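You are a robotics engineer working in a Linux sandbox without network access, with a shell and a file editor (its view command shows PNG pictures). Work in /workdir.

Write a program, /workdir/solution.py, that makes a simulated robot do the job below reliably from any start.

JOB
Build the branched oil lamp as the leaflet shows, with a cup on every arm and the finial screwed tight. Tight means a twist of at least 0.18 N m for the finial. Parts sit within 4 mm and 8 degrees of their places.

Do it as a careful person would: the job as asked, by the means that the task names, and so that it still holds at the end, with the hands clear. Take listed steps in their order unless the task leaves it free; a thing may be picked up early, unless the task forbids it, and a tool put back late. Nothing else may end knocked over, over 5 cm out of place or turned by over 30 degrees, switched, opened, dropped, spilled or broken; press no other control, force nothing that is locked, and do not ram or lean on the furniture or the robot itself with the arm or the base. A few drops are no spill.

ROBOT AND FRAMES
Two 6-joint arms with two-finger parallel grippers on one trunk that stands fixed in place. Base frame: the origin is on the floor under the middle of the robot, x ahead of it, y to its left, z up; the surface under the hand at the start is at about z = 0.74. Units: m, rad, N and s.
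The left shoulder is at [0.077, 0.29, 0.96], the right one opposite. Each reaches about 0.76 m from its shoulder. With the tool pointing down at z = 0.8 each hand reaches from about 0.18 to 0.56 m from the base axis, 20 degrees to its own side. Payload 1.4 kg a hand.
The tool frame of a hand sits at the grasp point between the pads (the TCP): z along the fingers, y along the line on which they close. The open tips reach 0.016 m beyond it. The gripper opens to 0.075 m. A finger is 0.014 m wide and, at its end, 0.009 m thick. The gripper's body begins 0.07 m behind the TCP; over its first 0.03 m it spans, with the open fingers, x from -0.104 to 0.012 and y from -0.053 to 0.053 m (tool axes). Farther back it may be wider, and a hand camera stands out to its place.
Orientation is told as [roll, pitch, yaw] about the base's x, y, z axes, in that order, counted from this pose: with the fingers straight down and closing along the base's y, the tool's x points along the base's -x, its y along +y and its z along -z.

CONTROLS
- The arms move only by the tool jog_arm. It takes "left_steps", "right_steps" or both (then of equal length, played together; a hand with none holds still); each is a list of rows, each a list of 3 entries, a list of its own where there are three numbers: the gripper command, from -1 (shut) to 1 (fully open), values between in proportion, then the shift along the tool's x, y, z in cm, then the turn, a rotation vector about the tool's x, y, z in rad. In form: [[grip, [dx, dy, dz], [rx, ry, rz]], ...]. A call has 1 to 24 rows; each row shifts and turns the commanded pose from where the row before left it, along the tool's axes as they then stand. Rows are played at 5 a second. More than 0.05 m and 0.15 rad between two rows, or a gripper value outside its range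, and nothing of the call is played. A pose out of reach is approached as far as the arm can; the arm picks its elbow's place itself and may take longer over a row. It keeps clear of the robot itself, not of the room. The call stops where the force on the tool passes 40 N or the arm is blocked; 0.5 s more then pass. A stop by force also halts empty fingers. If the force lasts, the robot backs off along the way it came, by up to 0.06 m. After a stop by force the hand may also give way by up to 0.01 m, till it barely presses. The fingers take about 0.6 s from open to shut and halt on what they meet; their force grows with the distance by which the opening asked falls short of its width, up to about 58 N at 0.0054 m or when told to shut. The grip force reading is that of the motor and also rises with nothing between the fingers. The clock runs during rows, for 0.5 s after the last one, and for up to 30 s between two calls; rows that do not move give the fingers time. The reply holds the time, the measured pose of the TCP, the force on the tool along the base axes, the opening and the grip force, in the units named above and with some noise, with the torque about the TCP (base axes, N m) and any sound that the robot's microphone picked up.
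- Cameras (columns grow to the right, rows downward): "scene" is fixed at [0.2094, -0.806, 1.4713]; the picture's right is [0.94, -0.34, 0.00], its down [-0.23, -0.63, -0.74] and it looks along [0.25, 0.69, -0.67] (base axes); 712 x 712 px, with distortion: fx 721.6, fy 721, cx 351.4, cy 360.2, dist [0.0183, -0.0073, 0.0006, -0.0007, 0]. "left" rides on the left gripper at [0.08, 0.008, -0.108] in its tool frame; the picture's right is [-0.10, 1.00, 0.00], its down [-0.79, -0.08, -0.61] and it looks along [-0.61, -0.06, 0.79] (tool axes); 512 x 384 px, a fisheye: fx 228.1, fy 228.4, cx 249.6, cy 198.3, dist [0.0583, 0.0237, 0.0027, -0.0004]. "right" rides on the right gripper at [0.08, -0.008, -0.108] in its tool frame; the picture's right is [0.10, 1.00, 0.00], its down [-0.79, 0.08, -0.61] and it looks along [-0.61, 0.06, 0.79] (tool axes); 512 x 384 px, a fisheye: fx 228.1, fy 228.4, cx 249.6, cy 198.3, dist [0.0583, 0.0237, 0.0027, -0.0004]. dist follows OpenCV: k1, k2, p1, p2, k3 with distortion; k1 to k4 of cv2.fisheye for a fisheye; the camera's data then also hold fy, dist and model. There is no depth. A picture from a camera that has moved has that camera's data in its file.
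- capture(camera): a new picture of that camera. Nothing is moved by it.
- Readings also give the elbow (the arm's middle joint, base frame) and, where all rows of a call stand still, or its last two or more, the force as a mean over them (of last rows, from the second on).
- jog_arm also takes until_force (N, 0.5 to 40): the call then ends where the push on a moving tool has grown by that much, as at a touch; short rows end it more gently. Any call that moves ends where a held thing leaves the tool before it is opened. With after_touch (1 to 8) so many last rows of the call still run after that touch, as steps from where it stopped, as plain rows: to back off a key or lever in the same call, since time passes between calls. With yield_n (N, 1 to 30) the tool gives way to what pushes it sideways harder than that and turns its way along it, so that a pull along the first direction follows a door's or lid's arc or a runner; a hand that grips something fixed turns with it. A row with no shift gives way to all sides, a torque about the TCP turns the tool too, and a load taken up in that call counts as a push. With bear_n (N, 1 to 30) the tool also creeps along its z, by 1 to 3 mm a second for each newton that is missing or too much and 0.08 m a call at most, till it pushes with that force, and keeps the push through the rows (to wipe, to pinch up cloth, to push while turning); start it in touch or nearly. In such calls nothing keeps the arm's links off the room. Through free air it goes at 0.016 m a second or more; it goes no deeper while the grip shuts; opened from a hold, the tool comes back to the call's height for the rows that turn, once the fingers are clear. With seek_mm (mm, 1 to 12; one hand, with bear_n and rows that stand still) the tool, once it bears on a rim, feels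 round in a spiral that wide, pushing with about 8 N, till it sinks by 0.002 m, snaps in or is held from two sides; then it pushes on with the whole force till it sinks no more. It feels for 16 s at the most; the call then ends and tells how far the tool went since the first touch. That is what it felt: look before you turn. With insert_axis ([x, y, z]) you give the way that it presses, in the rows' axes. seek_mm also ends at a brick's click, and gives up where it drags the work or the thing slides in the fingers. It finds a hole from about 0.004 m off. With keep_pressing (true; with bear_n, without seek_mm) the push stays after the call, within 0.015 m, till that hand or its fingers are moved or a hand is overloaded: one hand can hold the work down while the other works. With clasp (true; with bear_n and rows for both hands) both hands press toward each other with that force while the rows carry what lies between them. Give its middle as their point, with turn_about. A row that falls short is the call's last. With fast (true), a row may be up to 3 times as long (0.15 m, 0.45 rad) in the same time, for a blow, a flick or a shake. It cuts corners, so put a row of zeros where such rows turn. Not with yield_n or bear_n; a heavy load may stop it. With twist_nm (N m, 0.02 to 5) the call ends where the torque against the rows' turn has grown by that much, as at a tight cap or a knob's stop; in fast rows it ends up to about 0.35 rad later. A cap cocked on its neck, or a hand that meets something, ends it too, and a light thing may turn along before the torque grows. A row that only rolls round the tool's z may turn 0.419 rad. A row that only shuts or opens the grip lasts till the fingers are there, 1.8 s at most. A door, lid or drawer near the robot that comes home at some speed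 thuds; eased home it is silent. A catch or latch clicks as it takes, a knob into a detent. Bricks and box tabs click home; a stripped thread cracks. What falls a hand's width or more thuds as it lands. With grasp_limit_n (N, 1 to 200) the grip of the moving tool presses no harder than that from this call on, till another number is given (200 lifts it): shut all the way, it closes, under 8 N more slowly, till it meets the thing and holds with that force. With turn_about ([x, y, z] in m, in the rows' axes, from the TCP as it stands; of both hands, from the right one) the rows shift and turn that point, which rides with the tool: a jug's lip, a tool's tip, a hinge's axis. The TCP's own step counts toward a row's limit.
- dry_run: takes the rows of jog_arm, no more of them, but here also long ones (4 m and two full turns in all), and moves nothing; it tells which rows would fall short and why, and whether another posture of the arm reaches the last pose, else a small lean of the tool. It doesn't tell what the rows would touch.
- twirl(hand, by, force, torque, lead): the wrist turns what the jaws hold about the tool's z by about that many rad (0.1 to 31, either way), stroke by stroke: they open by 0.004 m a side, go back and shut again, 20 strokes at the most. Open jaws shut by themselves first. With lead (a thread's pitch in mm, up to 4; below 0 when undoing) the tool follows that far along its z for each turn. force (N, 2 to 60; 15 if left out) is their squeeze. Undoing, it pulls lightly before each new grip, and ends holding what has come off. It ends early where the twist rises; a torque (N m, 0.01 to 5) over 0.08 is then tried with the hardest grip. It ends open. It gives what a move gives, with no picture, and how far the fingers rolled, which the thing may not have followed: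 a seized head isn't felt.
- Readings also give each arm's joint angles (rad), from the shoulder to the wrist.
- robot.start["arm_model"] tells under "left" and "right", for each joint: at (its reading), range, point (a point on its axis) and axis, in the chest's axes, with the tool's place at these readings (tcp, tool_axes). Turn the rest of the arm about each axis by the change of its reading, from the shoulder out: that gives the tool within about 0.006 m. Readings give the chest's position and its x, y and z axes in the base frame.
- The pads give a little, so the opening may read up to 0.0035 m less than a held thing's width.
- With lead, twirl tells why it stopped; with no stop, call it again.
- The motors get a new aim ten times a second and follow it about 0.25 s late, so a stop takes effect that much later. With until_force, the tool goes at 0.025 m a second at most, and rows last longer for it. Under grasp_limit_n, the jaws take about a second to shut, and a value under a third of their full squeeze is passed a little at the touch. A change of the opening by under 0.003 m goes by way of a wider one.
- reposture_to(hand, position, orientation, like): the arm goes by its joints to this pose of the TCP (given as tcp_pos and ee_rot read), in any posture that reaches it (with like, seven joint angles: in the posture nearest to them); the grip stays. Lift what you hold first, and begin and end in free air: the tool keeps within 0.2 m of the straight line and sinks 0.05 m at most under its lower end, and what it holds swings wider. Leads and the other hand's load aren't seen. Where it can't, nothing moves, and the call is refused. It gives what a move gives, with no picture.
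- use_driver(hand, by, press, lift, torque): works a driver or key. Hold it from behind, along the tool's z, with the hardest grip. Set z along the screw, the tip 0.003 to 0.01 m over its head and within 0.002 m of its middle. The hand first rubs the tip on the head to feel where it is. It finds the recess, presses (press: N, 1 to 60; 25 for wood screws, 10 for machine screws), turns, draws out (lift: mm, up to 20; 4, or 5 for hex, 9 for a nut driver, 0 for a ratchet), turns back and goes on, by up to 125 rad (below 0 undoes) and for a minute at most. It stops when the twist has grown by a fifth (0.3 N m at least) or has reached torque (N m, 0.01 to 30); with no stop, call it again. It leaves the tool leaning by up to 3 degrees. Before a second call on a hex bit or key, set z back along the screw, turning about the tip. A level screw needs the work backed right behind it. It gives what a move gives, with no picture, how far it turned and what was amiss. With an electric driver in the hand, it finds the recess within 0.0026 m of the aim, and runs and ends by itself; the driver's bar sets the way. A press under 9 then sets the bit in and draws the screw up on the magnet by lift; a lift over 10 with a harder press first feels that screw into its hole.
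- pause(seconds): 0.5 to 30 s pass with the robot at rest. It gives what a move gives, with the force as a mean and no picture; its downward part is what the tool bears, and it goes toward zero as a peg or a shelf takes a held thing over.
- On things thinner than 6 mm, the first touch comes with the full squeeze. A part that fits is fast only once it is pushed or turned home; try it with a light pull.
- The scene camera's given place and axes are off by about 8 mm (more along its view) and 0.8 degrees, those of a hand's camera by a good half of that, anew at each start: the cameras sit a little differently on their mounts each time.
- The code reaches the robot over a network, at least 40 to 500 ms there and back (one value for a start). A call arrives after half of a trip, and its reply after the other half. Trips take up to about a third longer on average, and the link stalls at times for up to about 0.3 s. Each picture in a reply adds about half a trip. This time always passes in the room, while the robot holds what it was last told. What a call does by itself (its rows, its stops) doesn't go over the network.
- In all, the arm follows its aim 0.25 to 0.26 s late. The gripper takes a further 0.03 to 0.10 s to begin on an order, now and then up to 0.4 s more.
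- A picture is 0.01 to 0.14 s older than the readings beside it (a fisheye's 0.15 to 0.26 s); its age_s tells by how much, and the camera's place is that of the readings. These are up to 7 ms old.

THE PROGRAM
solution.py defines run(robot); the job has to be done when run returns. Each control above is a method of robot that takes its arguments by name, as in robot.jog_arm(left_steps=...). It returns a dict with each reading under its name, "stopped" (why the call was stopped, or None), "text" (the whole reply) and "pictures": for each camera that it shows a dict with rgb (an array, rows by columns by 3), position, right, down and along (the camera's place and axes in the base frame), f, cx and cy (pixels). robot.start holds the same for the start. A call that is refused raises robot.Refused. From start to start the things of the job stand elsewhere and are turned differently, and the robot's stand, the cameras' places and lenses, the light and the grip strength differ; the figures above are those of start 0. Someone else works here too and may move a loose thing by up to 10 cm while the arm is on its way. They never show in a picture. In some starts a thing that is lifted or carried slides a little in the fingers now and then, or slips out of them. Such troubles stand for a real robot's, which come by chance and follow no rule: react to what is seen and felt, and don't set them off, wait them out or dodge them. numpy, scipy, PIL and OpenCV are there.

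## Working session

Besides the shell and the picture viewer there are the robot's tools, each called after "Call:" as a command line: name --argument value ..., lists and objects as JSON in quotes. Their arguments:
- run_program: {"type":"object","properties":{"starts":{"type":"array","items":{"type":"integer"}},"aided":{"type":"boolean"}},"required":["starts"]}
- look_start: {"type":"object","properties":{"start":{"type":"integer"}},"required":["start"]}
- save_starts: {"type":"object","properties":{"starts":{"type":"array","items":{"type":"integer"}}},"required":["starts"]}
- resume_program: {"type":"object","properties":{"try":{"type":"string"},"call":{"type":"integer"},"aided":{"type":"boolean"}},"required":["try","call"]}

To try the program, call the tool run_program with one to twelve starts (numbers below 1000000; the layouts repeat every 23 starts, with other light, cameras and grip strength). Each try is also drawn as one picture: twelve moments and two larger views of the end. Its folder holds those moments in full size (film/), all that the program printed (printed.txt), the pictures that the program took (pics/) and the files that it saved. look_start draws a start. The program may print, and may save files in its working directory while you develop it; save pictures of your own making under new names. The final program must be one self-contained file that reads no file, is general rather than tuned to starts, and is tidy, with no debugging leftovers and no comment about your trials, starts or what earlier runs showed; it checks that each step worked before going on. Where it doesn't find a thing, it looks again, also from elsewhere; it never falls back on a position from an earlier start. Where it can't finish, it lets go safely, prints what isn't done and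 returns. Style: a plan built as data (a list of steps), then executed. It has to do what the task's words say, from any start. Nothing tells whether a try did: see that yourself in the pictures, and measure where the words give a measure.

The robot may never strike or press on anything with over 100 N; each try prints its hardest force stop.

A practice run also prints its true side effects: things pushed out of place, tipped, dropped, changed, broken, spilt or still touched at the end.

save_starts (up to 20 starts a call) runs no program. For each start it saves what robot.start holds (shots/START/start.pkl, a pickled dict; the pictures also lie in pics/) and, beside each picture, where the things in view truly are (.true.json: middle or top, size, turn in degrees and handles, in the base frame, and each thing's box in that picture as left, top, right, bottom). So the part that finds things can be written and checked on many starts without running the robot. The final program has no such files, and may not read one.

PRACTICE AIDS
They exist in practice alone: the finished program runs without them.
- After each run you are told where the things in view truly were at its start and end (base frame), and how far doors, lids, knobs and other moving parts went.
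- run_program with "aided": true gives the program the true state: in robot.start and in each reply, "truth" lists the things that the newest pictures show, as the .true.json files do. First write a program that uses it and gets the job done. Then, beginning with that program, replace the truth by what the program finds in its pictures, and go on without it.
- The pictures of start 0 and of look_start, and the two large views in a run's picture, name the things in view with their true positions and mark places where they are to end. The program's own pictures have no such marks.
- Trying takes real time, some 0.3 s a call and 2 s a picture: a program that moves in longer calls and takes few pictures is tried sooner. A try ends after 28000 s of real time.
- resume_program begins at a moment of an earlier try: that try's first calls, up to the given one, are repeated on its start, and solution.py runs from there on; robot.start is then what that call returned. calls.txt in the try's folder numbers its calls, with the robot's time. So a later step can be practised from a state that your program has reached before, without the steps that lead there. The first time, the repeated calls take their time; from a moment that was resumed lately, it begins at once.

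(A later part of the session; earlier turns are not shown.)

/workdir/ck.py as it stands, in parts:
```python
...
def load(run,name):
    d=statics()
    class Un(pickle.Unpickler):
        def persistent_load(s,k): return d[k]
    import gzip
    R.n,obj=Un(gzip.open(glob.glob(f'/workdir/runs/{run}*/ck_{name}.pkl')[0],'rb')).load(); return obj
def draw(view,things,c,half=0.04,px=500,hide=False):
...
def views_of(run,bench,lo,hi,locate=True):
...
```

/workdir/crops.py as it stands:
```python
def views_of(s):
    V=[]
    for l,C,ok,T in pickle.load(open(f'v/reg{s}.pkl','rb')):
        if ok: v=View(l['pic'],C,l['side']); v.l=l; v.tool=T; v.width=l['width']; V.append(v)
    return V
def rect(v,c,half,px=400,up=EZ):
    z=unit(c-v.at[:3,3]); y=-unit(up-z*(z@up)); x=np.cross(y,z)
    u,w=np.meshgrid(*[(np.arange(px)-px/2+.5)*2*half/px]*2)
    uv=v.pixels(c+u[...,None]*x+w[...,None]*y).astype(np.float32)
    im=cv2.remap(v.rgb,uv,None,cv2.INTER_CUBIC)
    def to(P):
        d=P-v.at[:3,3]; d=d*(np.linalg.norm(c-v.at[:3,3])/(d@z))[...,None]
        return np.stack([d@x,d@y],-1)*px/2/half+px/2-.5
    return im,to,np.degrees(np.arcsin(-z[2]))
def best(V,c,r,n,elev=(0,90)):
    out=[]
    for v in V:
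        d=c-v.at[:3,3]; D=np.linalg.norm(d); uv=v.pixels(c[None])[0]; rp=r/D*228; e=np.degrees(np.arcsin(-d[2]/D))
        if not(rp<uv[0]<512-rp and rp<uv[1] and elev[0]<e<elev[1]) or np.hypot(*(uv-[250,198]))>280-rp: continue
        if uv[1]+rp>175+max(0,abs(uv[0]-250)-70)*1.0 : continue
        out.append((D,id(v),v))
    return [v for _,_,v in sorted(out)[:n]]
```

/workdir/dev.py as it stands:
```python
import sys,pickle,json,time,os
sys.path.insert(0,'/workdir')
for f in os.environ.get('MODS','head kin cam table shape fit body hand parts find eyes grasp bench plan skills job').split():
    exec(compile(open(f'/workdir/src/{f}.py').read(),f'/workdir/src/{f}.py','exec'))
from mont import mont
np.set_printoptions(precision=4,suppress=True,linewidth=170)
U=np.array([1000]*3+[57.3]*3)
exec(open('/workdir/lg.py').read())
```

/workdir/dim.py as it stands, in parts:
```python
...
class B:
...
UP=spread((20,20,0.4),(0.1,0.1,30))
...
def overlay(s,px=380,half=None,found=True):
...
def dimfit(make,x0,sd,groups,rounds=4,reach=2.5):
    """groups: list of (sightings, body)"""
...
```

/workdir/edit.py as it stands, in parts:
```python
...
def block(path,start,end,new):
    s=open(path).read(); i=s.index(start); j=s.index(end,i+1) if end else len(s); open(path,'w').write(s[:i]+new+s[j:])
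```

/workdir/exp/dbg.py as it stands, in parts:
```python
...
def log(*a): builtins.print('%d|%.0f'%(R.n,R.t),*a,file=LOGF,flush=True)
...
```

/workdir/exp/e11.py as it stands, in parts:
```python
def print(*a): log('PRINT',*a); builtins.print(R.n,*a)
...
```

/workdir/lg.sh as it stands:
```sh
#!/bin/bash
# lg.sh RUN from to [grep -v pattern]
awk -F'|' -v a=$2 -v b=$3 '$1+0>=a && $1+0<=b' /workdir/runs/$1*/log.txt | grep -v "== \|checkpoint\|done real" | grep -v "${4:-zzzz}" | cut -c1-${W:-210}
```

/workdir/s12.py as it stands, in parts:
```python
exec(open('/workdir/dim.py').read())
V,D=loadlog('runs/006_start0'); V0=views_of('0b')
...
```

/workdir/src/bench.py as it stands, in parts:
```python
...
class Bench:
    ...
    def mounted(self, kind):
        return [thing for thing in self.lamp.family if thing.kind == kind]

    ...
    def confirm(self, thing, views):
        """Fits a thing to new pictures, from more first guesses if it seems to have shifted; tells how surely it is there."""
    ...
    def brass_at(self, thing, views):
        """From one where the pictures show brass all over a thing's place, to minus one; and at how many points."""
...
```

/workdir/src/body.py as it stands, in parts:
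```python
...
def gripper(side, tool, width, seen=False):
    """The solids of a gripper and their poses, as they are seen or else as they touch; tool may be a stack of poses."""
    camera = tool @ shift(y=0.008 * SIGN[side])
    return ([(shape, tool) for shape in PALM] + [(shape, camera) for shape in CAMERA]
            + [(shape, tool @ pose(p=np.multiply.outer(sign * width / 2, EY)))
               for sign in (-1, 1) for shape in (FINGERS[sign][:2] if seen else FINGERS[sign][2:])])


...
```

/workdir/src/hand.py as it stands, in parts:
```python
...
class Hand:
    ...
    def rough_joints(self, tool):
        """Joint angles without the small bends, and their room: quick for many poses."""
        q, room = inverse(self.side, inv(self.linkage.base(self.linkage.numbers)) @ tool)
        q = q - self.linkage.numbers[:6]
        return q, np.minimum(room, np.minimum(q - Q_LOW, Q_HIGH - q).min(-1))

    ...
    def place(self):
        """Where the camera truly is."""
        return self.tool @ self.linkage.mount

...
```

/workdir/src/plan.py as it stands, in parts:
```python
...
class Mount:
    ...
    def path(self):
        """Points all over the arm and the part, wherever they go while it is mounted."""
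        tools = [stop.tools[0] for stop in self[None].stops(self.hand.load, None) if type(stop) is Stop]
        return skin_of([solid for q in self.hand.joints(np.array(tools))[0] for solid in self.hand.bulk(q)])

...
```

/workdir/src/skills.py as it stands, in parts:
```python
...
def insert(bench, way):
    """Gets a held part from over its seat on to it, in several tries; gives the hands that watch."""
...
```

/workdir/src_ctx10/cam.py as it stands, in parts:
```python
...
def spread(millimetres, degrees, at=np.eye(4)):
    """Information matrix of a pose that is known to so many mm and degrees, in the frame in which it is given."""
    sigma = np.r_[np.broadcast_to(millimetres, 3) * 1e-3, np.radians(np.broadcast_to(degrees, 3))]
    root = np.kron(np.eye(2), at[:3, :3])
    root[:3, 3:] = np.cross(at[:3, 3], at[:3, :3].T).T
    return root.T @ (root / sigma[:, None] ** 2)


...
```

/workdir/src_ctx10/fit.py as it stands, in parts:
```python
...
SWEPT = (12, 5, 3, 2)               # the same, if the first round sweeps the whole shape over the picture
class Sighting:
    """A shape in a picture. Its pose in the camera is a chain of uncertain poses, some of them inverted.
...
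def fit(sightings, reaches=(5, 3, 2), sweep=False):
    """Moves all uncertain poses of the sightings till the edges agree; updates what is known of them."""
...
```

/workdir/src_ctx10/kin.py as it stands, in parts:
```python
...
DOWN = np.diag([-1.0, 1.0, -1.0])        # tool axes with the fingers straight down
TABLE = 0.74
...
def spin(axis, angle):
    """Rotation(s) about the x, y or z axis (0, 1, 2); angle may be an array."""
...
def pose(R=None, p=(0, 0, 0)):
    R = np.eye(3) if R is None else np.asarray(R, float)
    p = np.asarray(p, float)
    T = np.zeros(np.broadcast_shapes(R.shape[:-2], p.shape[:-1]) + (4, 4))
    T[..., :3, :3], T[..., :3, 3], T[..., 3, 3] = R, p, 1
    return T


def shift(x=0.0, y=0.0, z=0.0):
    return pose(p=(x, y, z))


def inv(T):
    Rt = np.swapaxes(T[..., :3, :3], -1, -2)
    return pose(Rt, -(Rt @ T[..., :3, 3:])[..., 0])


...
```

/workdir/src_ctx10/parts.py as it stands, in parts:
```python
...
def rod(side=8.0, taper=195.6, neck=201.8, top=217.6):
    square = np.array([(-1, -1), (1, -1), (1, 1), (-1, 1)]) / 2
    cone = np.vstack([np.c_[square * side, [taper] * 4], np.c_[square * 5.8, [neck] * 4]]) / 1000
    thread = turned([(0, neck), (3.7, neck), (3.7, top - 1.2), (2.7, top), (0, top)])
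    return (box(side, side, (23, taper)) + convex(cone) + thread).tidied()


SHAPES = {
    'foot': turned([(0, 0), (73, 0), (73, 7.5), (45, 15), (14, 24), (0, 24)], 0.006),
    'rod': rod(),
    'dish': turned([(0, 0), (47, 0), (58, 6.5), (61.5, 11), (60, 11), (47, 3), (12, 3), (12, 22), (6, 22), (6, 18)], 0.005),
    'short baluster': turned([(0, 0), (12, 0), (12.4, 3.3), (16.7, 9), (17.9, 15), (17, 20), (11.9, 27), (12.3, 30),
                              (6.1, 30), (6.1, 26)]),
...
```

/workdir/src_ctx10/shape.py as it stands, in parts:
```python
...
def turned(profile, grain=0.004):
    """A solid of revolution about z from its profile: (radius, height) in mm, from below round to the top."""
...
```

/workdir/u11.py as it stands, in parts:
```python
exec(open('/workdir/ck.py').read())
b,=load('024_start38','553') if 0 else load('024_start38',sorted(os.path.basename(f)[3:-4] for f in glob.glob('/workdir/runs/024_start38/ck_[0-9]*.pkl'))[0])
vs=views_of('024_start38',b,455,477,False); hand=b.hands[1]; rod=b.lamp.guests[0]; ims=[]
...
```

View /workdir/v/m.png

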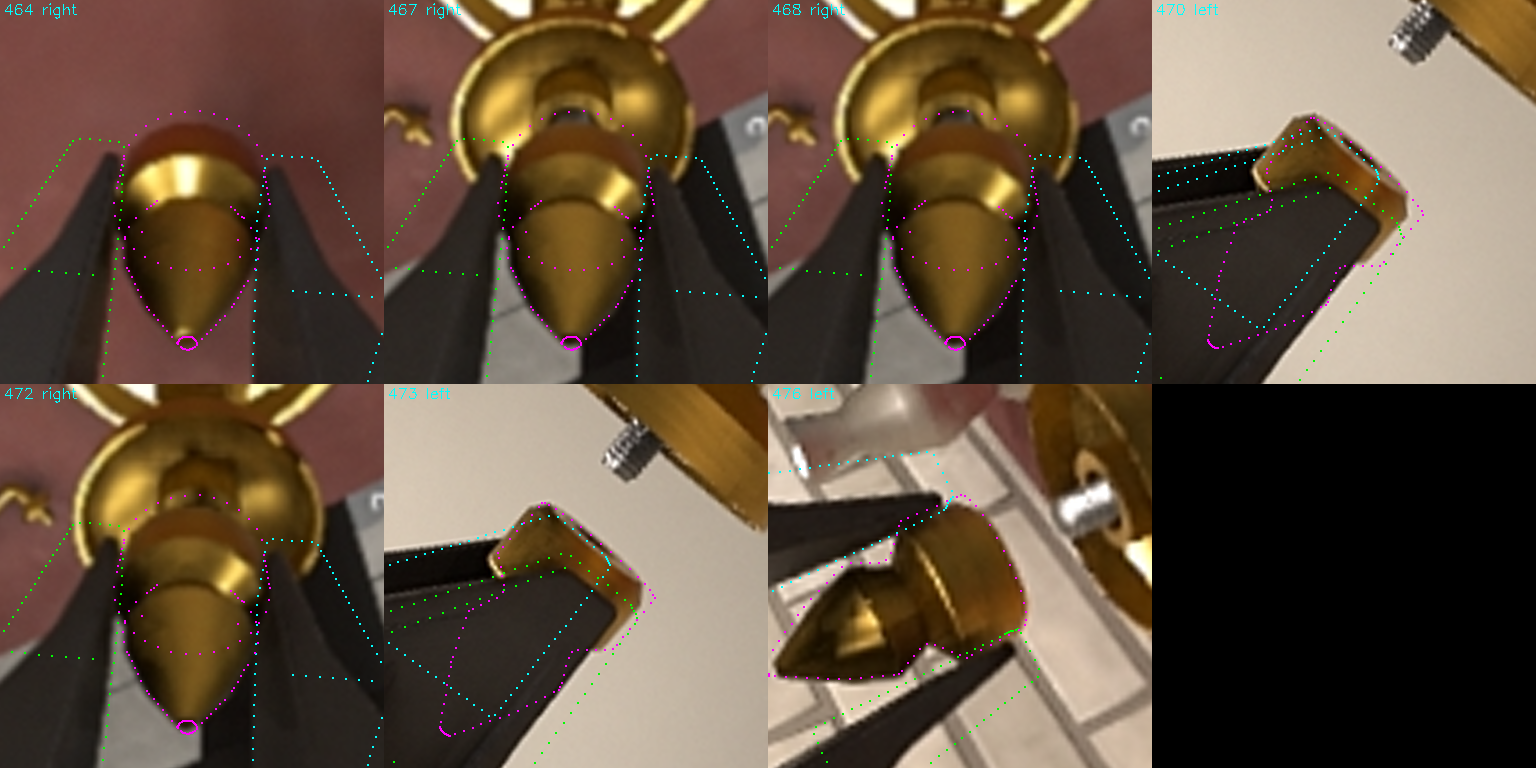

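```bash
cd /workdir; cat dim.py | head -70; sed -n 1,166p src/shape.py | grep -n "def \|class " ; grep -n "def spread" -A12 src/*.py; grep -n "class Guess" -A8 src/*.py; for s in 24 26 27 28 29 33 38; do grep -h "width" runs/024_start$s/log.txt | awk '{print $5, $3}' ; done | sort | awk '{a[$1]=a[$1]" "$2} END{for(k in a) print k":"a[k]}' | cut -c1-200
```

```text
exec(open('/workdir/dev.py').read()); exec(open('crops.py').read())
import copy
class B:
    def __init__(s,at,info): s.at,s.information=at,info
UP=spread((20,20,0.4),(0.1,0.1,30))
def near(V,c,n,dmax=0.33,r=0.01):
    out=[]
    for v in V:
        d=np.linalg.norm(c-v.at[:3,3]); X=apply(inv(v.at),c[None]); uv=v.lens.project(X)
        if d<dmax and X[0,2]>0 and sample(v.clear,uv)[0]>.9 and sample(v.hidden.astype(np.float32),uv)[0]<.1 and sample(v.brass,uv+np.array([[0,0],[3,0],[0,3],[-3,0],[0,-3],[8,8],[-8,-8],[8,-8],[-8,8]])).max()>=r: out.append((d,id(v),v))
    return [v for _,_,v in sorted(out)[:n]]
def blockers(v):
    return gripper(v.side,v.at@inv(MOUNT[v.side]),0.075)[:6]
def sight(V,shape,b,brass=True):
    S=[]
    for v in V:
        v.shades; v.clear; w=copy.copy(v); w.information=spread(1,0.15) if getattr(v,'located',True) else spread(3,0.6)
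        S.append(Sighting(w,shape,[(w,True),(b,False)],blockers(w),brass))
    return S
def overlay(s,px=380,half=None,found=True):
    T=s.relative(); c=apply(T,s.shape.middle); half=half or s.shape.radius*1.15
    z=unit(c); up=T[:3,2] if abs(T[:3,2]@z)<0.97 else T[:3,0]; y=-unit(up-z*(z@up)); x=np.cross(y,z)
    u,w=np.meshgrid(*[np.linspace(-half,half,px)]*2)
    im=cv2.remap(s.view.rgb,s.view.lens.project(c+u[...,None]*x+w[...,None]*y).astype(np.float32),None,cv2.INTER_CUBIC)
    def to(d): d=d*(np.linalg.norm(c)/(d@z))[:,None]; return ((np.c_[d@x,d@y]+half)*(px-1)/2/half).round().astype(int)
    if found:
        for p,b,st in zip(to(s.view.lens.rays(s.found)),s.bare,s.strength):
            if st>0.04: cv2.circle(im,tuple(p.tolist()),1,(255,0,255) if b else (0,128,255),-1)
    for p in to(apply(T,s.shape.edges[s.index,0])): cv2.circle(im,tuple(p.tolist()),1,(0,255,0),-1)
    return im
_pieces=pieces
def dimfit(make,x0,sd,groups,rounds=4,reach=2.5):
    """groups: list of (sightings, body)"""
    global pieces
    x=np.array(x0,float); sd=np.broadcast_to(sd,x.shape)*1.0
    tid=Shape.tidied; 
    for r in range(rounds):
        rec=[]; masks=[]
        def p1(l,s): n=_pieces(l,s); rec.append(n); return n
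        pieces=p1; sh=make(x); pieces=_pieces
        D=[]
        for k in range(len(x)):
            if sd[k]==0: D.append(np.zeros((len(sh.edges),3))); continue
            s2=make(x+0.002*np.eye(len(x))[k]); d,i=cKDTree(np.c_[s2.edges[:,0],0.001*s2.edges[:,1],0.001*(s2.edges[:,2]+s2.edges[:,3])]).query(np.c_[sh.edges[:,0],0.001*sh.edges[:,1],0.001*(sh.edges[:,2]+sh.edges[:,3])])
            D.append((s2.edges[i,0]-sh.edges[:,0])/0.002*(d<2e-5)[:,None])
        D=np.array(D); H=np.diag(1/np.maximum(sd,1e-4)**2); g=H@(x-x0); R=[]
        for S,b,info in groups:
            b.information=info
            for s in S: s.shape=sh; s.view.information=spread(1,0.15) if getattr(s.view,'located',True) else spread(3,.6)
            fit(S,(reach*1.5,reach) if r==0 else (reach,))
            n=len(x); m=n+6+6*len(S); HH=np.zeros((m,m)); gg=np.zeros(m); HH[n:n+6,n:n+6]=info
            for j,s in enumerate(S):
                k=n+6+6*j; HH[k:k+6,k:k+6]=spread(.7,.12) if getattr(s.view,'located',True) else spread(3,.6)
                miss,J=s.misses(); A=np.zeros((len(miss),m)); A[:,k:k+6]=J[0]; A[:,n:n+6]=J[1]; A[:,:n]=np.einsum('kni,ni->nk',D[:,s.index],J[1][:,:3])
                w=s.share*np.clip(s.strength/0.1,0,1)**2/(1+(miss/(1.2 if r<2 else .7))**2)**2/0.25
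                HH+=A.T@(A*w[:,None]); gg+=A.T@(miss*w); R.append(np.c_[miss,s.bare,s.strength])
            Kk=HH[:n,n:]@np.linalg.inv(HH[n:,n:]); H+=HH[:n,:n]-Kk@HH[n:,:n]; g+=gg[:n]-Kk@gg[n:]
        x=x-np.linalg.solve(H,g)
    R=np.vstack(R); R=R[R[:,2]>.06]
    print('   mad bare %.2f (%d) other %.2f (%d)'%(1.48*np.median(np.abs(R[R[:,1]>0,0])) if (R[:,1]>0).any() else 0,(R[:,1]>0).sum(),1.48*np.median(np.abs(R[R[:,1]==0,0])),(R[:,1]==0).sum()))
    return x,np.sqrt(np.diag(np.linalg.inv(H)))
5:def pieces(length, size):
9:def steps(length, size):
15:def scattered(points, n):
24:class Shape:
30:    def __init__(self, solids=(), skin=(), edges=()):
37:    def __add__(self, other):
41:    def placed(self, T):
46:    def depth(self, points):
51:    def hides(self, points, eye, margin=0.0):
61:    def probes(self):
68:    def rests(self):
77:    def tidied(self):
83:def hull_planes(corners):
89:def edge_samples(a, b, first, second):
94:def convex(corners, grain=0.004):
109:def box(x, y, z, grain=0.004):
115:def prism_edges(corners, low, high):
127:def square_hole(x, side, z):
134:def turned(profile, grain=0.004):
142:    def ring(rz, angles):
162:def tube(a, b, radius):
src/cam.py:77:def spread(millimetres, degrees, at=np.eye(4)):
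src/cam.py-78-    """Information matrix of a pose that is known to so many mm and degrees, in the frame in which it is given."""
src/cam.py-79-    sigma = np.r_[np.broadcast_to(millimetres, 3) * 1e-3, np.radians(np.broadcast_to(degrees, 3))]
src/cam.py-80-    root = np.kron(np.eye(2), at[:3, :3])
src/cam.py-81-    root[:3, 3:] = np.cross(at[:3, 3], at[:3, :3].T).T
src/cam.py-82-    return root.T @ (root / sigma[:, None] ** 2)
src/cam.py-83-
src/cam.py-84-
src/cam.py-85-def loosened(information, millimetres, degrees):
src/cam.py-86-    return np.linalg.inv(np.linalg.inv(information) + np.linalg.inv(spread(millimetres, degrees)))
src/cam.py-87-
src/cam.py-88-
src/cam.py-89-class Guess:
src/cam.py:89:class Guess:
src/cam.py-90-    """An uncertain pose."""
src/cam.py-91-
src/cam.py-92-    def __init__(self, at, information):
src/cam.py-93-        self.at, self.information = at, information
src/cam.py-94-
src/cam.py-95-
src/cam.py-96-class View:
src/cam.py-97-    """A picture with its camera's pose and what its colours show."""
26.8: 25.9
22.2: 20.9 25.7 25.8 26.1
27.4: 25.2 25.6 25.7 25.8 25.8 25.8 25.8 26.0 26.1 26.2 26.2 26.2 26.2 26.2 26.3 26.4 26.4 26.4 26.4 26.4 26.5 26.5
24.8: 22.6 23.5 23.6 24.1 24.2 24.4 24.6
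24.0: 21.8 22.5 22.8 22.9 23.0 23.3 23.3
18.8: 17.6
8.0: 10.3 10.7 10.8 11.0 11.1 7.7 8.0 9.0 9.2 9.9
53.0: 49.8 50.1 50.2 51.6 52.1 52.2 52.3 52.5
58.2: 57.4 57.4 57.4 57.4 57.5 57.5 57.5 57.6 57.6 57.6 57.6 57.6 57.7 57.7 57.8 57.9 57.9 57.9 58.0 58.1 58.1
35.8: 32.5 32.6 32.7 34.4 34.4 34.6 34.8 35.0 35.0 35.1 35.1
40.6: 38.3 38.5 38.5 38.5 38.9 39.2 39.6
```

```bash
cd /workdir; cat > u12.py <<'E'
exec(open('/workdir/ck.py').read())
import copy,re
src=open('/workdir/dim.py').read(); exec(src[src.index('class B:'):src.index('def near')]); exec(src[src.index('def overlay'):])
groups=[]
def mk(vs,b,at,info,extra=()):
    body=B(at,info); S=[]
    for v in vs:
        h=[h for h in b.hands if h.side==v.side][0]; v.located=v.marks is not None; v.information=spread(1,0.15) if v.located else spread(2,0.4)
        S.append(Sighting(v,SHAPES['finial'],[(v,True),(body,False)],list(extra),True))
    fit(S,SWEPT,True); groups.append((S,body,info))
for run in ('024_start28','024_start29','024_start38','024_start24'):
    b,=load(run,'boot'); L=open(f'/workdir/runs/{run}/log.txt').read()
    picks=[(int(m[0]),np.array(m[1].split(),float)/1000) for m in re.findall(r'(\d+)\|\d+  > pick right finial\[([^\]]*)\]',L)][1:5]
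    for n,c in picks:
        vs=[v for v in views_of(run,b,n,n+6) if v.marks is not None and v.side=='right']
        mk(vs,b,shift(c[0],c[1],TABLE),UP)
run='024_start26'; b,=load(run,'489'); rod=b.lamp.guests[0]
for n,h in ((363,7),(386,6),(406,5),(426,4),(446,2.5),(466,1.2),(486,0)):
    vs=views_of(run,b,n-1,n); hand=b.hands[1]; tool=vs[0].at@inv(hand.linkage.mount)
    mk(vs,b,rod.place@shift(z=0.2086+h/1000),spread((3,3,3),(0.5,0.5,30)),gripper('right',tool,0.04,True)+[t.solid for t in b.mounted('bowl')])
def make(x): return turned([(0,0),(x[0]-x[1],0),(x[0],x[1]),(x[2],x[3]),(x[4],x[5]),(x[6],x[7]),(x[8],x[9]),(x[10],x[11]),(x[12],x[13]),(0,x[13])])
x0=[13.3,0.8,13.4,11.8,8.7,16.4,8.3,18.1,11.1,24.2,7.6,33.4,1.3,45]
x,sd=dimfit(make,x0,1.0,groups,5); print(x,sd)
ims=[overlay(s,256) for S,_,_ in groups[::4]+groups[-7::2] for s in S][:18]
while len(ims)%6: ims.append(ims[0]*0)
cv2.imwrite('/workdir/v/m.png',np.vstack([np.hstack(ims[i:i+6]) for i in range(0,len(ims),6)])[...,::-1])
E
export OMP_NUM_THREADS=1; python3 u12.py
```

```text
Traceback (most recent call last):
  File "/workdir/u12.py", line 23, in <module>
    x,sd=dimfit(make,x0,1.0,groups,5); print(x,sd)
         ~~~~~~^^^^^^^^^^^^^^^^^^^^^^
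  File "<string>", line 35, in dimfit
  File "/workdir/src/fit.py", line 82, in misses
    row, J = np.einsum('ni,nij->nj', self.across, rates), []
                                     ^^^^^^^^^^^
AttributeError: 'Sighting' object has no attribute 'across'
```

View /workdir/v/m.png

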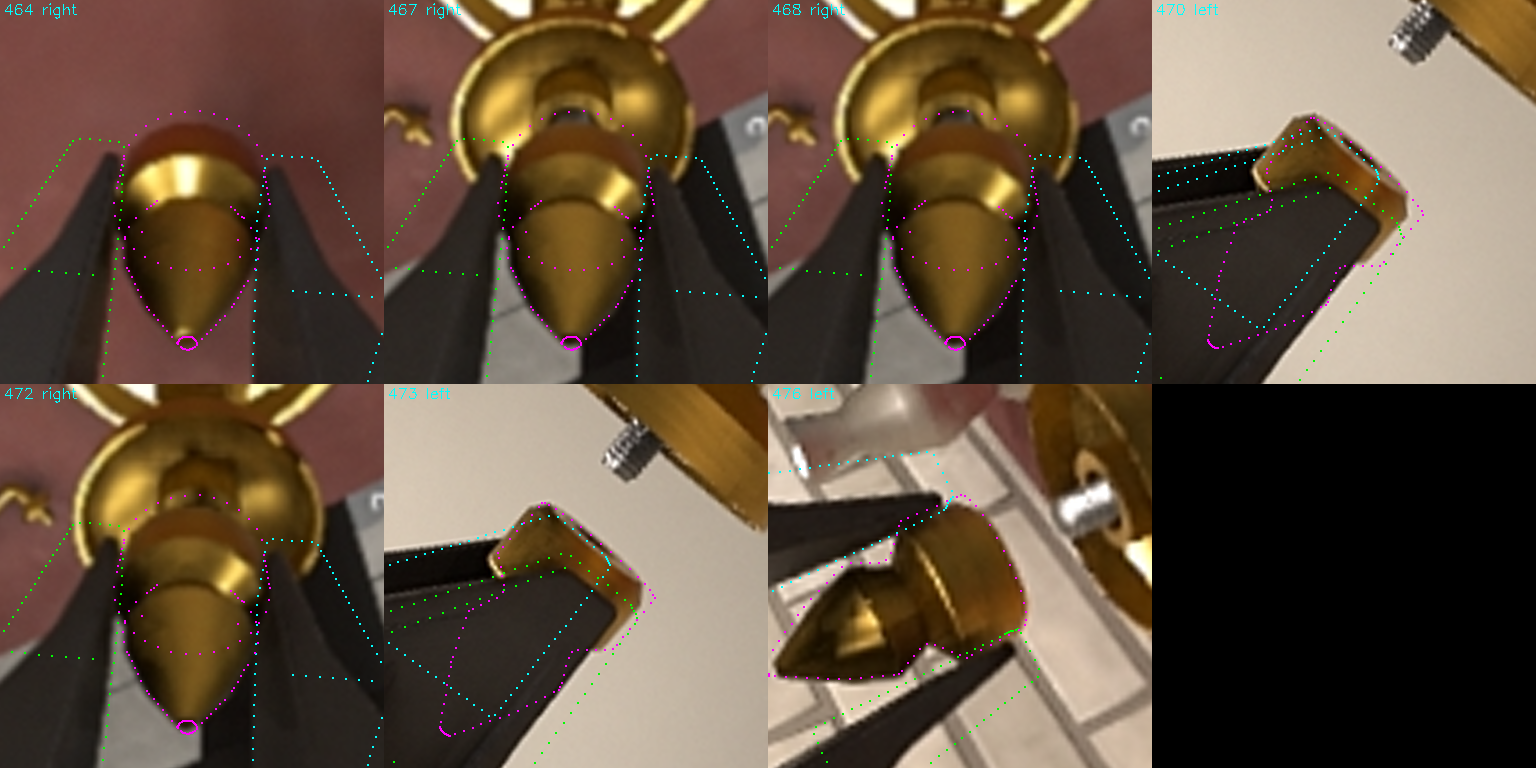

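```bash
cd /workdir; sed -i 's/fit(S,SWEPT,True); groups.append((S,body,info))/fit(S,SWEPT,True); S=[s for s in S if s.count>30 and len(s.index)>30]; groups.extend([(S,body,info)]*bool(S))/' u12.py; export OMP_NUM_THREADS=1; python3 u12.py
```

```text
   mad bare 0.41 (2664) other 0.34 (923)
[12.29  2.78 13.29 11.77  7.68 16.27  7.66 17.92 10.5  23.53  6.83 32.91  1.65 42.9 ] [0.08 0.28 0.05 0.24 0.55 0.46 0.4  0.78 0.04 0.2  0.24 0.53 0.02 0.18]
```

View /workdir/v/m.png

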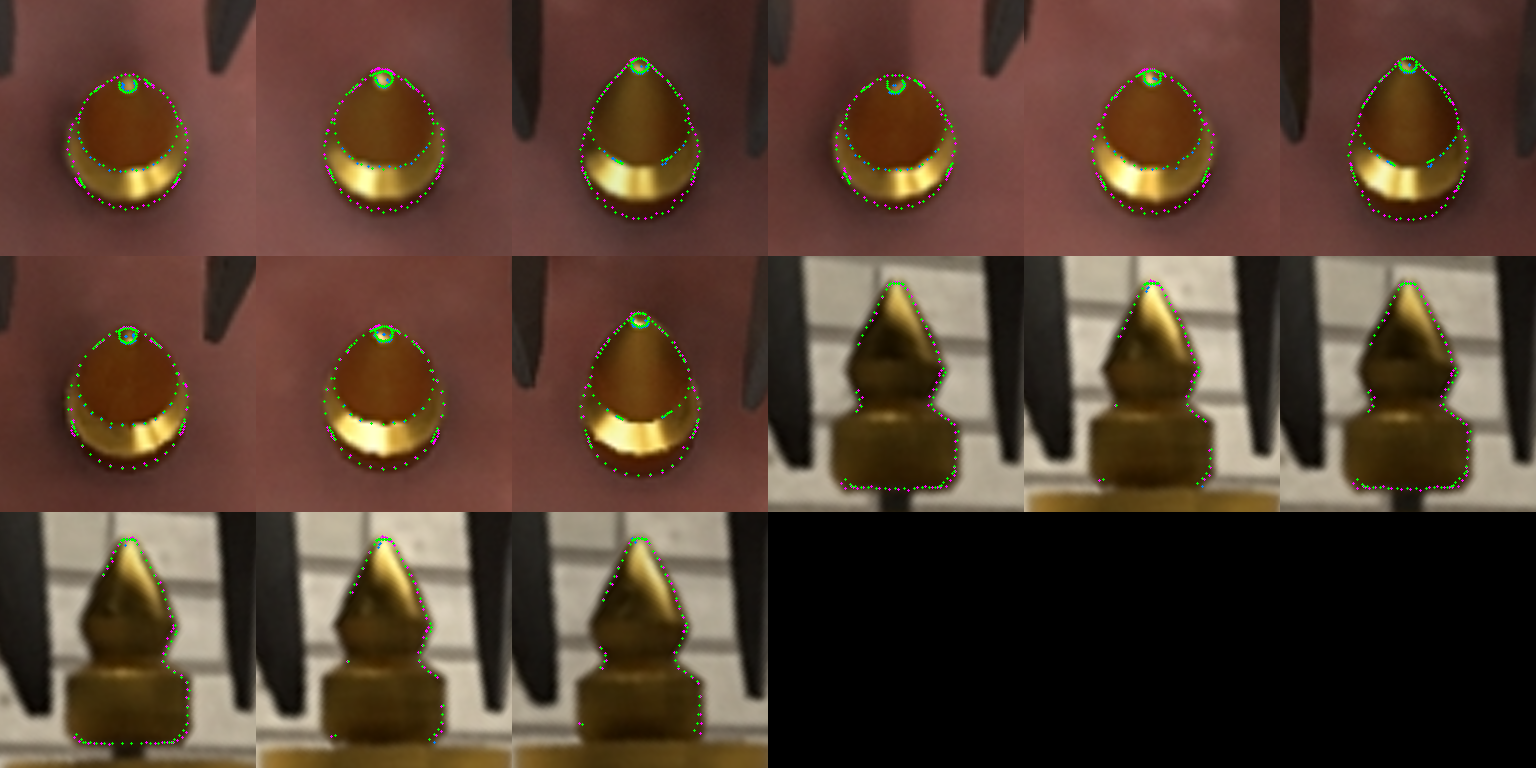

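```bash
cd /workdir; python3 - <<'E'
import sys; sys.path.insert(0,'/workdir')
from edit import *
block('src/parts.py',"    'finial': turned(","}\nWEIGHTS","""    'finial': turned([(0, 0), (10.5, 0), (12.9, 2.4), (13.2, 11.8), (7.8, 16.3), (7.7, 18), (10.5, 23.5), (6.9, 32.9),
                      (1.5, 43), (0, 43)]),
""")
E
W=250 ./lg.sh 024_start25 60 193 "glide" | sed 's/  */ /g' | head -50; echo; W=200 ./lg.sh 024_start33 455 491 "glide\|settle" | sed 's/  */ /g' | head -24
```

```text
65|128 search 5 found [] missing {'long arm': 1}
76|152 search 5 found [] missing {'long arm': 1}
87|178 search 5 found [] missing {'long arm': 1}
87|178 search 5 found [] missing {'long arm': 1}
98|198 search 5 found [] missing {'long arm': 1}
109|219 search 5 found [] missing {'long arm': 1}
120|242 search 5 found [] missing {'long arm': 1}
131|262 search 5 found [] missing {'long arm': 1}
142|280 search 5 found [('long arm', [208.0, 229.0, 745.0], 0.57)] missing {}
142|280 true off [('foot', array([ 0.7, -1.5, -97. ]))]
142|280 plan_slides left cpu 0.2 16
142|280 plan_slides right cpu 0.5 61
142|280 > slide left grasp pinch [ 0. 0. 65.] z [ 0. 0.87 -0.5 ] d 7.4
146|291 fit foot [ 0.1 -0.1 -0. -0. 0. 0. ] l=0.27 s=0.43/271 loc [1]
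146|291 fit foot [-0.6 -0.3 0. 0. -0. -0.4] l=0.29 s=0.41/271 | rod [-0.8 -0.3 0. 0. -0. -0.4] l=0.01 s=0.80/154 loc [1]
147|296 settle [-0.9 1.3 0.3]
148|296 fit foot [-0. -0. -0. -0. 0. 0.] l=0.20 s=0.35/261 loc [1]
149|299 PRINT place the foot: the foot is not where it was
164|335 fit foot [-0.5 -0.3 0.1 0.1 -0.1 -0.8] l=0.71 s=0.88/95,0.90/103 | rod [-0.9 -0.6 0.1 0.1 -0.2 -0.9] l=-0.09 s=0.58/233,0.64/309 loc [1, 1]
164|335 search 5 found [('foot', [361.0, -106.0, 752.0], 0.66), ('rod', [361.0, -107.0, 860.0], 0.0)] missing {}
164|335 search 5 found [] missing {}
164|335 true off [('foot', array([ 0.7, -0.4, -96.9]))]
164|335 plan_slides left cpu 0.2 18
164|335 plan_slides right cpu 0.4 34
164|335 > slide left grasp pinch [ 0. 0. 50.] z [ 0. 0.86 -0.52] d 4.9
168|346 fit foot [ 0.1 -0.2 -0. -0. 0. -0. ] l=0.28 s=0.43/265 loc [1]
168|346 fit foot [-0.3 -0.1 -0. -0. 0. -0.3] l=0.29 s=0.44/265 | rod [-0.3 -0.1 -0. 0. 0.1 -0.3] l=-0.01 s=0.87/114 loc [1]
170|355 settle [-1. 1.5 1.2] [-1.1 -0.1 0. ]
171|355 fit foot [-0.1 0.2 0. -0. 0. -0. ] l=0.17 s=0.37/258 loc [1]
172|357 PRINT place the foot: the foot is not where it was
188|398 fit foot [-1. 0.1 0.1 0.1 0.1 -0.8] l=0.64 s=0.92/110,0.78/83 | rod [-0.7 -0.3 0.1 0.2 0.1 -0.8] l=-0.07 s=0.64/229,0.46/309 loc [1, 1]
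188|398 search 5 found [('foot', [361.0, -107.0, 752.0], 0.66), ('rod', [361.0, -107.0, 860.0], 0.0)] missing {}
188|398 search 5 found [] missing {}
188|398 true off [('foot', array([ 0.7, -0.6, -96.9]))]
188|398 plan_slides left cpu 0.3 31
188|398 plan_slides right cpu 0.4 37
188|398 > slide left grasp pinch [ 0. 0. 65.] z [ 0. 0.9 -0.43] d -3.0
192|409 fit foot [ 0.2 -0.2 -0. -0. 0. 0. ] l=0.20 s=0.38/262 loc [1]
193|411 PRINT place the foot: the foot is not where it was
193|411 PRINT undone ['place the foot'] 9
193|411 end real 323 wait 245 cpu 42

459|1048 fit finial [-0.1 0. -0. -0. -0. -0. ] l=0.66 s=0.62/99 loc [1]
459|1048 plan_direct right finial[ 363. -311. 762.] cpu 0.1 0
459|1048 plan_direct left finial[ 363. -311. 762.] cpu 0.1 0
459|1048 plan_stagings left finial[ 363. -311. 762.] cpu 0.3 32
459|1048 plan_stagings right finial[ 363. -311. 762.] cpu 0.4 50
459|1048 > pick right finial[ 363. -311. 762.] grasp pinch [ 0. 0. 24.] z [ 0.13 0.13 -0.98] d 4.0
463|1058 fit finial [-0.1 0. -0. -0. 0. -0. ] l=0.64 s=0.64/109 loc [1]
466|1066 fit finial [ 0. 0. 0. -0. -0. -0.] l=0.55 s=0.53/107 loc [1]
469|1076 width 25.8 of 22.2
471|1079 PRINT mount finial 1 of 1: the fingers did not close on the finial as they should
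471|1079 plan_direct right finial[ 362. -311. 762.] cpu 0.1 0
471|1079 plan_direct left finial[ 362. -311. 762.] cpu 0.1 0
471|1079 plan_stagings left finial[ 362. -311. 762.] cpu 0.3 27
471|1079 plan_stagings right finial[ 362. -311. 762.] cpu 0.3 50
471|1079 > pick right finial[ 362. -311. 762.] grasp pinch [ 0. 0. 24.] z [ 0.02 0.06 -1. ] d 3.9
474|1086 fit finial [-0. -0. -0. -0. -0. -0.] l=0.63 s=0.58/115 loc [1]
476|1091 fit finial [ 0. 0. -0. 0. 0. -0.] l=0.56 s=0.51/110 loc [1]
478|1097 width 25.7 of 22.2
480|1100 PRINT mount finial 1 of 1: the fingers did not close on the finial as they should
480|1100 plan_direct right finial[ 361. -312. 762.] cpu 0.1 0
480|1100 plan_direct left finial[ 361. -312. 762.] cpu 0.1 0
480|1100 plan_stagings left finial[ 361. -312. 762.] cpu 0.3 21
480|1100 plan_stagings right finial[ 361. -312. 762.] cpu 0.4 50
480|1100 > pick right finial[ 361. -312. 762.] grasp pinch [ 0. -0. 24.] z [-0.03 0.1 -0.99] d 3.7
```

```bash
cd /workdir; cat > u13.py <<'E'
exec(open('/workdir/ck.py').read())
b,=load('024_start25','boot'); foot=b.lamp; ims=[]
for n in (146,148,171,192):
    v=views_of('024_start25',b,n,n)[0]
    print(n,b.brass_at(foot,[v]),b.confirm(foot,[v]))
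    ims.append(np.hstack([draw(v,[t.solid for t in foot.family],foot.middle,0.1,384),np.dstack([(cv2.resize(v.evidence,(512,384))*127+128).astype(np.uint8)]*3)[:,64:448]]))
cv2.imwrite('/workdir/v/m.png',np.vstack([np.hstack(ims[:2]),np.hstack(ims[2:])])[...,::-1])
E
python3 u13.py; sed -n 96,166p src/cam.py
```

```text
142|0   fit foot [ 0.1 -0.1 -0.  -0.   0.   0. ] l=0.27 s=0.43/271 loc [1]
146 (np.float32(0.48341945), 61) 0.5697698931325603
142|0   fit foot [-0. -0. -0. -0.  0.  0.] l=0.20 s=0.34/260 loc [1]
148 (np.float32(0.38872832), 63) 0.0
142|0   fit foot [-0.1  0.2  0.  -0.   0.   0. ] l=0.17 s=0.40/258 loc [1]
171 (np.float32(0.3419182), 63) 0.48727382745187797
142|0   fit foot [ 0.1 -0.1 -0.  -0.   0.  -0. ] l=0.21 s=0.40/263 loc [1]
192 (np.float32(0.42615318), 63) 0.5095046568461502
class View:
    """A picture with its camera's pose and what its colours show."""

    def __init__(self, picture, lens, camera, side):
        self.lens, self.at, self.side = lens, camera, side
        self.information = spread(15, 3)
        self.rgb = np.asarray(picture['rgb'])
        self.hidden = np.zeros(self.rgb.shape[:2], bool)
        self.tint = None
        self.marks = None

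    @cached_property
    def clear(self):
        """One where the picture shows the room, away from its border and the gripper."""
        lit = cv2.morphologyEx((self.rgb.max(-1) > 12).astype(np.uint8), cv2.MORPH_CLOSE, np.ones((9, 9), np.uint8))
        return cv2.erode(lit * ~self.hidden, np.ones((5, 5), np.uint8), borderValue=0).astype(np.float32)

    @cached_property
    def shades(self):
        """Red, green and blue from zero to one, and how much like brass each pixel is."""
        rgb = cv2.GaussianBlur(self.rgb.astype(np.float32), (0, 0), 0.5) / 255
        return np.dstack([rgb, self.brass])

    @cached_property
    def brass(self):
        red, yellow = self.ratios(0.5)
        return np.clip(yellow / 0.7, 0, 1)

    @cached_property
    def evidence(self):
        """From one where the picture shows brass to minus one where it shows something else; zero where it is blind."""
        yellow, green = self.ratios(0.5)[1], self.rgb[..., 1].copy()
        ground = cv2.morphologyEx(cv2.medianBlur(yellow, 5), cv2.MORPH_CLOSE, np.ones((9, 9)))
        ground = np.clip(cv2.morphologyEx(ground, cv2.MORPH_OPEN, np.ones((25, 25))), 0, 0.34)
        brass = np.clip((yellow - ground * np.clip((215.0 - green) / 30, 0, 1) - 0.1) / 0.25, 0, 1)
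        glare = np.clip((green / (cv2.medianBlur(green, 31) + 1.0) - 1.2) / 0.2, 0, 1) * (yellow > -0.1)
        glare = np.maximum(glare, self.rgb[..., 0] > 252) * cv2.dilate(brass, np.ones((7, 7)))
        return ((2 * np.maximum(brass, 0.8 * glare) - 1) * self.clear).astype(np.float32)

    def ratios(self, blur=0.0):
        """Log of red over green and of green over blue, counted from the table's colour."""
        rgb = self.rgb.astype(np.float32)
        light = np.log((cv2.GaussianBlur(rgb, (0, 0), blur) if blur else rgb) + 4)
        red, yellow = light[..., 0] - light[..., 1], light[..., 1] - light[..., 2]
        if self.tint is None:
            reddish = (red > 0.35) & (yellow < 0.3) & (rgb[..., 0] > 50)
            enough = reddish.sum() > 2000
            self.tint = (np.median(red[reddish]), np.median(yellow[reddish])) if enough else (0.5, 0.13)
        return red - self.tint[0], yellow - self.tint[1]

    def table(self):
        red, yellow = self.ratios(0.8)
        return (np.abs(red) < 0.15) & (np.abs(yellow) < 0.09) & (self.rgb[..., 0] > 45) & ~self.hidden

    def pixels(self, points):
        return self.lens.project(apply(inv(self.at), points))

    def sample(self, image, points, outside=0):
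        """The image's values where the points lie in the picture."""
        uv = self.pixels(points).reshape(-1, 2)
        return sample(image, uv, outside).reshape(np.shape(points)[:-1] + image.shape[2:])


def sample(image, uv, outside=0):
    """Bilinear samples of an image at any number of pixels (N, 2)."""
    n = len(uv)
    padded = np.zeros((-(-max(n, 1) // 1024) * 1024, 2), np.float32)
    padded[:n] = uv
    out = cv2.remap(image, padded.reshape(-1, 1024, 2), None, cv2.INTER_LINEAR,
                    borderMode=cv2.BORDER_CONSTANT, borderValue=outside)
    return out.reshape((-1,) + image.shape[2:])[:n]
```

View /workdir/v/m.png

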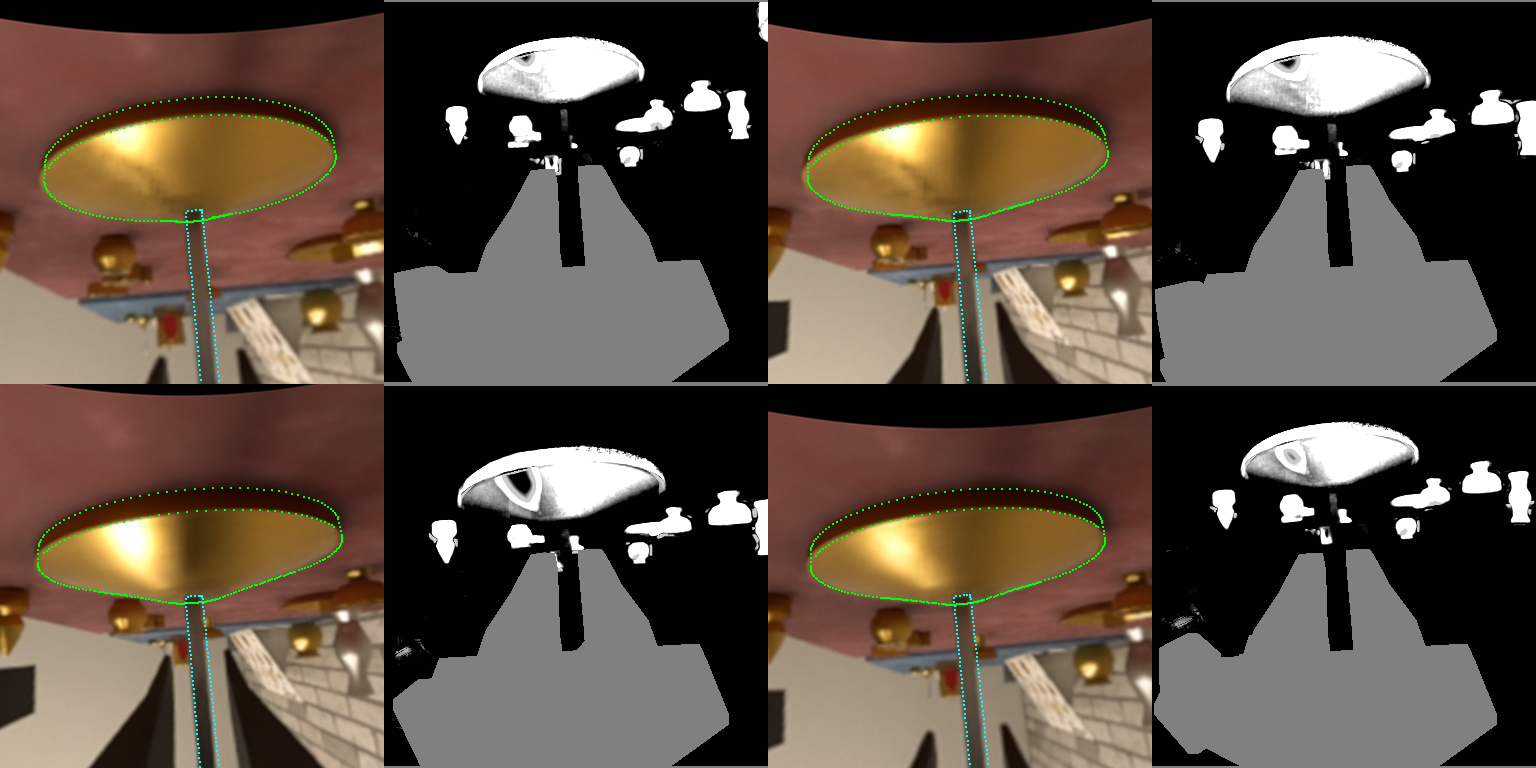

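```bash
cd /workdir; grep -h "fit foot.*| rod.*loc \[.\]$" runs/02[34]_start*/log.txt | sed -E 's/.*foot.*(l=[^ ]+ s=[^ ]+) \| rod.*(s=[^ ]+).*/\1 \2/' | awk '{printf "%s %s; ", $2,$3}' | sed 's/s=//g' | fold -w 200; echo; cat > u14.py <<'E'
exec(open('/workdir/ck.py').read())
for run in ('024_start33','024_start28','024_start26','024_start38'):
    b,=load(run,'boot'); h=b.hands[1]; print(run,np.degrees(h.linkage.numbers[:6]))
    for xy in ((0.36,-0.11),(0.38,-0.13),(0.40,-0.11)):
      for z in (0.2086+0.003+0.018,0.218+0.009+0.018):
        T=pose(spin(2,np.radians(np.arange(-150,151,25)))@DOWN,(*xy,TABLE+z)); q,room=h.rough_joints(T)
        print(xy,'%.3f'%z,'room',np.degrees(room).round().astype(int),'J4',np.degrees(q[:,3]).round().astype(int)[::2],'J6',np.degrees(q[:,5]).round().astype(int)[::4])
E
python3 u14.py
```

```text
0.87/107 0.46/155; 0.76/94 0.68/146; 0.40/265 0.49/104; 0.33/258 0.77/56; 0.45/268 0.95/132; 0.42/259 0.99/95; 0.72/207 0.45/147; 0.50/247 0.44/112; 0.53/261 0.94/139; 0.66/254 1.00/102; 0.49/263 0.58
/101; 0.51/254 0.66/63; 0.65/265 0.41/136; 0.60/258 0.50/102; 0.42/265 0.50/101; 0.42/255 0.46/69; 0.41/271 0.80/154; 0.44/265 0.87/114; 0.51/267 0.79/139; 0.34/260 0.92/102; 0.55/264 0.50/135; 0.61/2
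55 0.49/98; 0.54/266 0.45/154; 0.66/238 0.50/114; 0.65/203 0.74/169; 0.57/240 0.88/130; 0.45/266 0.64/141; 0.54/256 0.54/104; 0.21/266 0.47/92; 0.37/257 0.50/106; 0.47/262 0.84/105; 0.50/255 0.83/84; 
0.64/263 0.38/103; 0.58/259 0.49/75; 0.70/240 0.97/151; 0.60/260 1.00/114; 
024_start33 [ 0.26 -0.2   0.3  -2.83 -0.35 -1.78]
(0.36, -0.11) 0.230 room [-60 -38 -10   9   8   6   5   4   4   5   7   8   6] J4 [77 78 80 83 84 81 78] J6 [-176   77  -14 -110]
(0.36, -0.11) 0.245 room [-60 -38 -10   6   4   2   1   0   0   1   3   5   6] J4 [80 81 84 87 88 85 82] J6 [-176   77  -14 -110]
(0.38, -0.13) 0.230 room [-61 -33  -6   8   7   5   3   3   3   5   6   8   2] J4 [77 78 81 85 85 82 78] J6 [ 179   73  -18 -114]
(0.38, -0.13) 0.245 room [-61 -33  -6   5   3   1   0  -1  -1   1   3   5   2] J4 [81 82 85 88 89 85 82] J6 [ 179   73  -18 -114]
(0.4, -0.11) 0.230 room [-62 -35  -7   6   4   1  -1  -2  -2   0   3   5   3] J4 [79 80 84 89 90 85 81] J6 [ 180   75  -17 -114]
(0.4, -0.11) 0.245 room [-62 -34  -7   2   0  -3  -6  -7  -6  -4  -1   2   3] J4 [82 84 88 94 94 89 84] J6 [ 180   74  -17 -114]
024_start28 [ 0.23 -0.02  0.27 -0.32 -0.32 -2.65]
(0.36, -0.11) 0.230 room [-60 -39 -11  12  10   9   7   7   7   8   9  11   7] J4 [75 75 78 81 81 78 76] J6 [-175   78  -13 -109]
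(0.36, -0.11) 0.245 room [-60 -39 -11   8   7   5   4   3   3   4   6   7   7] J4 [78 79 81 84 85 82 79] J6 [-175   78  -13 -109]
(0.38, -0.13) 0.230 room [-62 -34  -7  11   9   8   6   6   6   7   9  11   2] J4 [75 76 78 82 82 79 76] J6 [ 180   74  -17 -113]
(0.38, -0.13) 0.245 room [-62 -34  -7   8   6   4   3   2   2   4   5   7   2] J4 [78 79 82 85 86 83 79] J6 [ 180   74  -17 -113]
(0.4, -0.11) 0.230 room [-64 -36  -8   9   7   4   2   1   1   3   6   8   3] J4 [76 78 81 86 87 82 78] J6 [ 182   75  -16 -113]
(0.4, -0.11) 0.245 room [-64 -36  -8   5   3   0  -2  -3  -3  -1   2   4   3] J4 [80 81 85 90 91 86 82] J6 [ 182   75  -16 -113]
024_start26 [-0.94  0.    1.21  3.92  1.52  0.52]
(0.36, -0.11) 0.230 room [-59 -38 -10  12  11   9   8   8   8   9  10  11   8] J4 [71 71 73 76 76 74 72] J6 [-177   76  -15 -110]
(0.36, -0.11) 0.245 room [-59 -38 -10   9   7   6   5   4   4   5   6   8   8] J4 [74 75 77 80 80 78 75] J6 [-177   76  -15 -110]
(0.38, -0.13) 0.230 room [-61 -33  -5  12  10   9   7   7   7   8  10  11   3] J4 [71 72 74 77 77 74 72] J6 [ 178   72  -19 -115]
(0.38, -0.13) 0.245 room [-61 -33  -5   8   7   5   4   3   3   4   6   8   3] J4 [74 75 78 81 81 78 75] J6 [ 178   72  -19 -115]
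(0.4, -0.11) 0.230 room [-62 -34  -7   9   7   5   3   2   3   4   7   9   4] J4 [72 73 77 81 81 77 74] J6 [-180   73  -18 -114]
(0.4, -0.11) 0.245 room [-62 -34  -7   6   4   1  -1  -2  -1   0   3   5   4] J4 [76 77 80 85 85 81 77] J6 [-180   73  -18 -114]
024_start38 [ 0.11 -0.35  0.21 -0.6  -1.21 -1.27]
(0.36, -0.11) 0.230 room [-59 -38 -10  12  10   9   7   6   7   8   9  11   7] J4 [75 75 78 81 81 79 76] J6 [-176   77  -14 -110]
(0.36, -0.11) 0.245 room [-59 -38 -10   8   7   5   3   3   3   4   6   7   7] J4 [78 79 81 85 85 82 79] J6 [-176   77  -14 -110]
(0.38, -0.13) 0.230 room [-61 -33  -6  11   9   7   6   5   6   7   9  10   2] J4 [75 76 79 82 82 79 76] J6 [ 179   73  -18 -114]
(0.38, -0.13) 0.245 room [-61 -33  -6   7   6   4   2   1   2   3   5   7   2] J4 [78 79 82 86 86 83 80] J6 [ 179   73  -18 -114]
(0.4, -0.11) 0.230 room [-63 -34  -7   9   6   4   1   0   1   3   5   8   3] J4 [76 78 82 86 87 83 78] J6 [ 180   74  -17 -114]
(0.4, -0.11) 0.245 room [-62 -34  -7   5   2   0  -3  -4  -3  -1   1   4   3] J4 [80 81 86 91 91 86 82] J6 [ 180   74  -17 -114]
```

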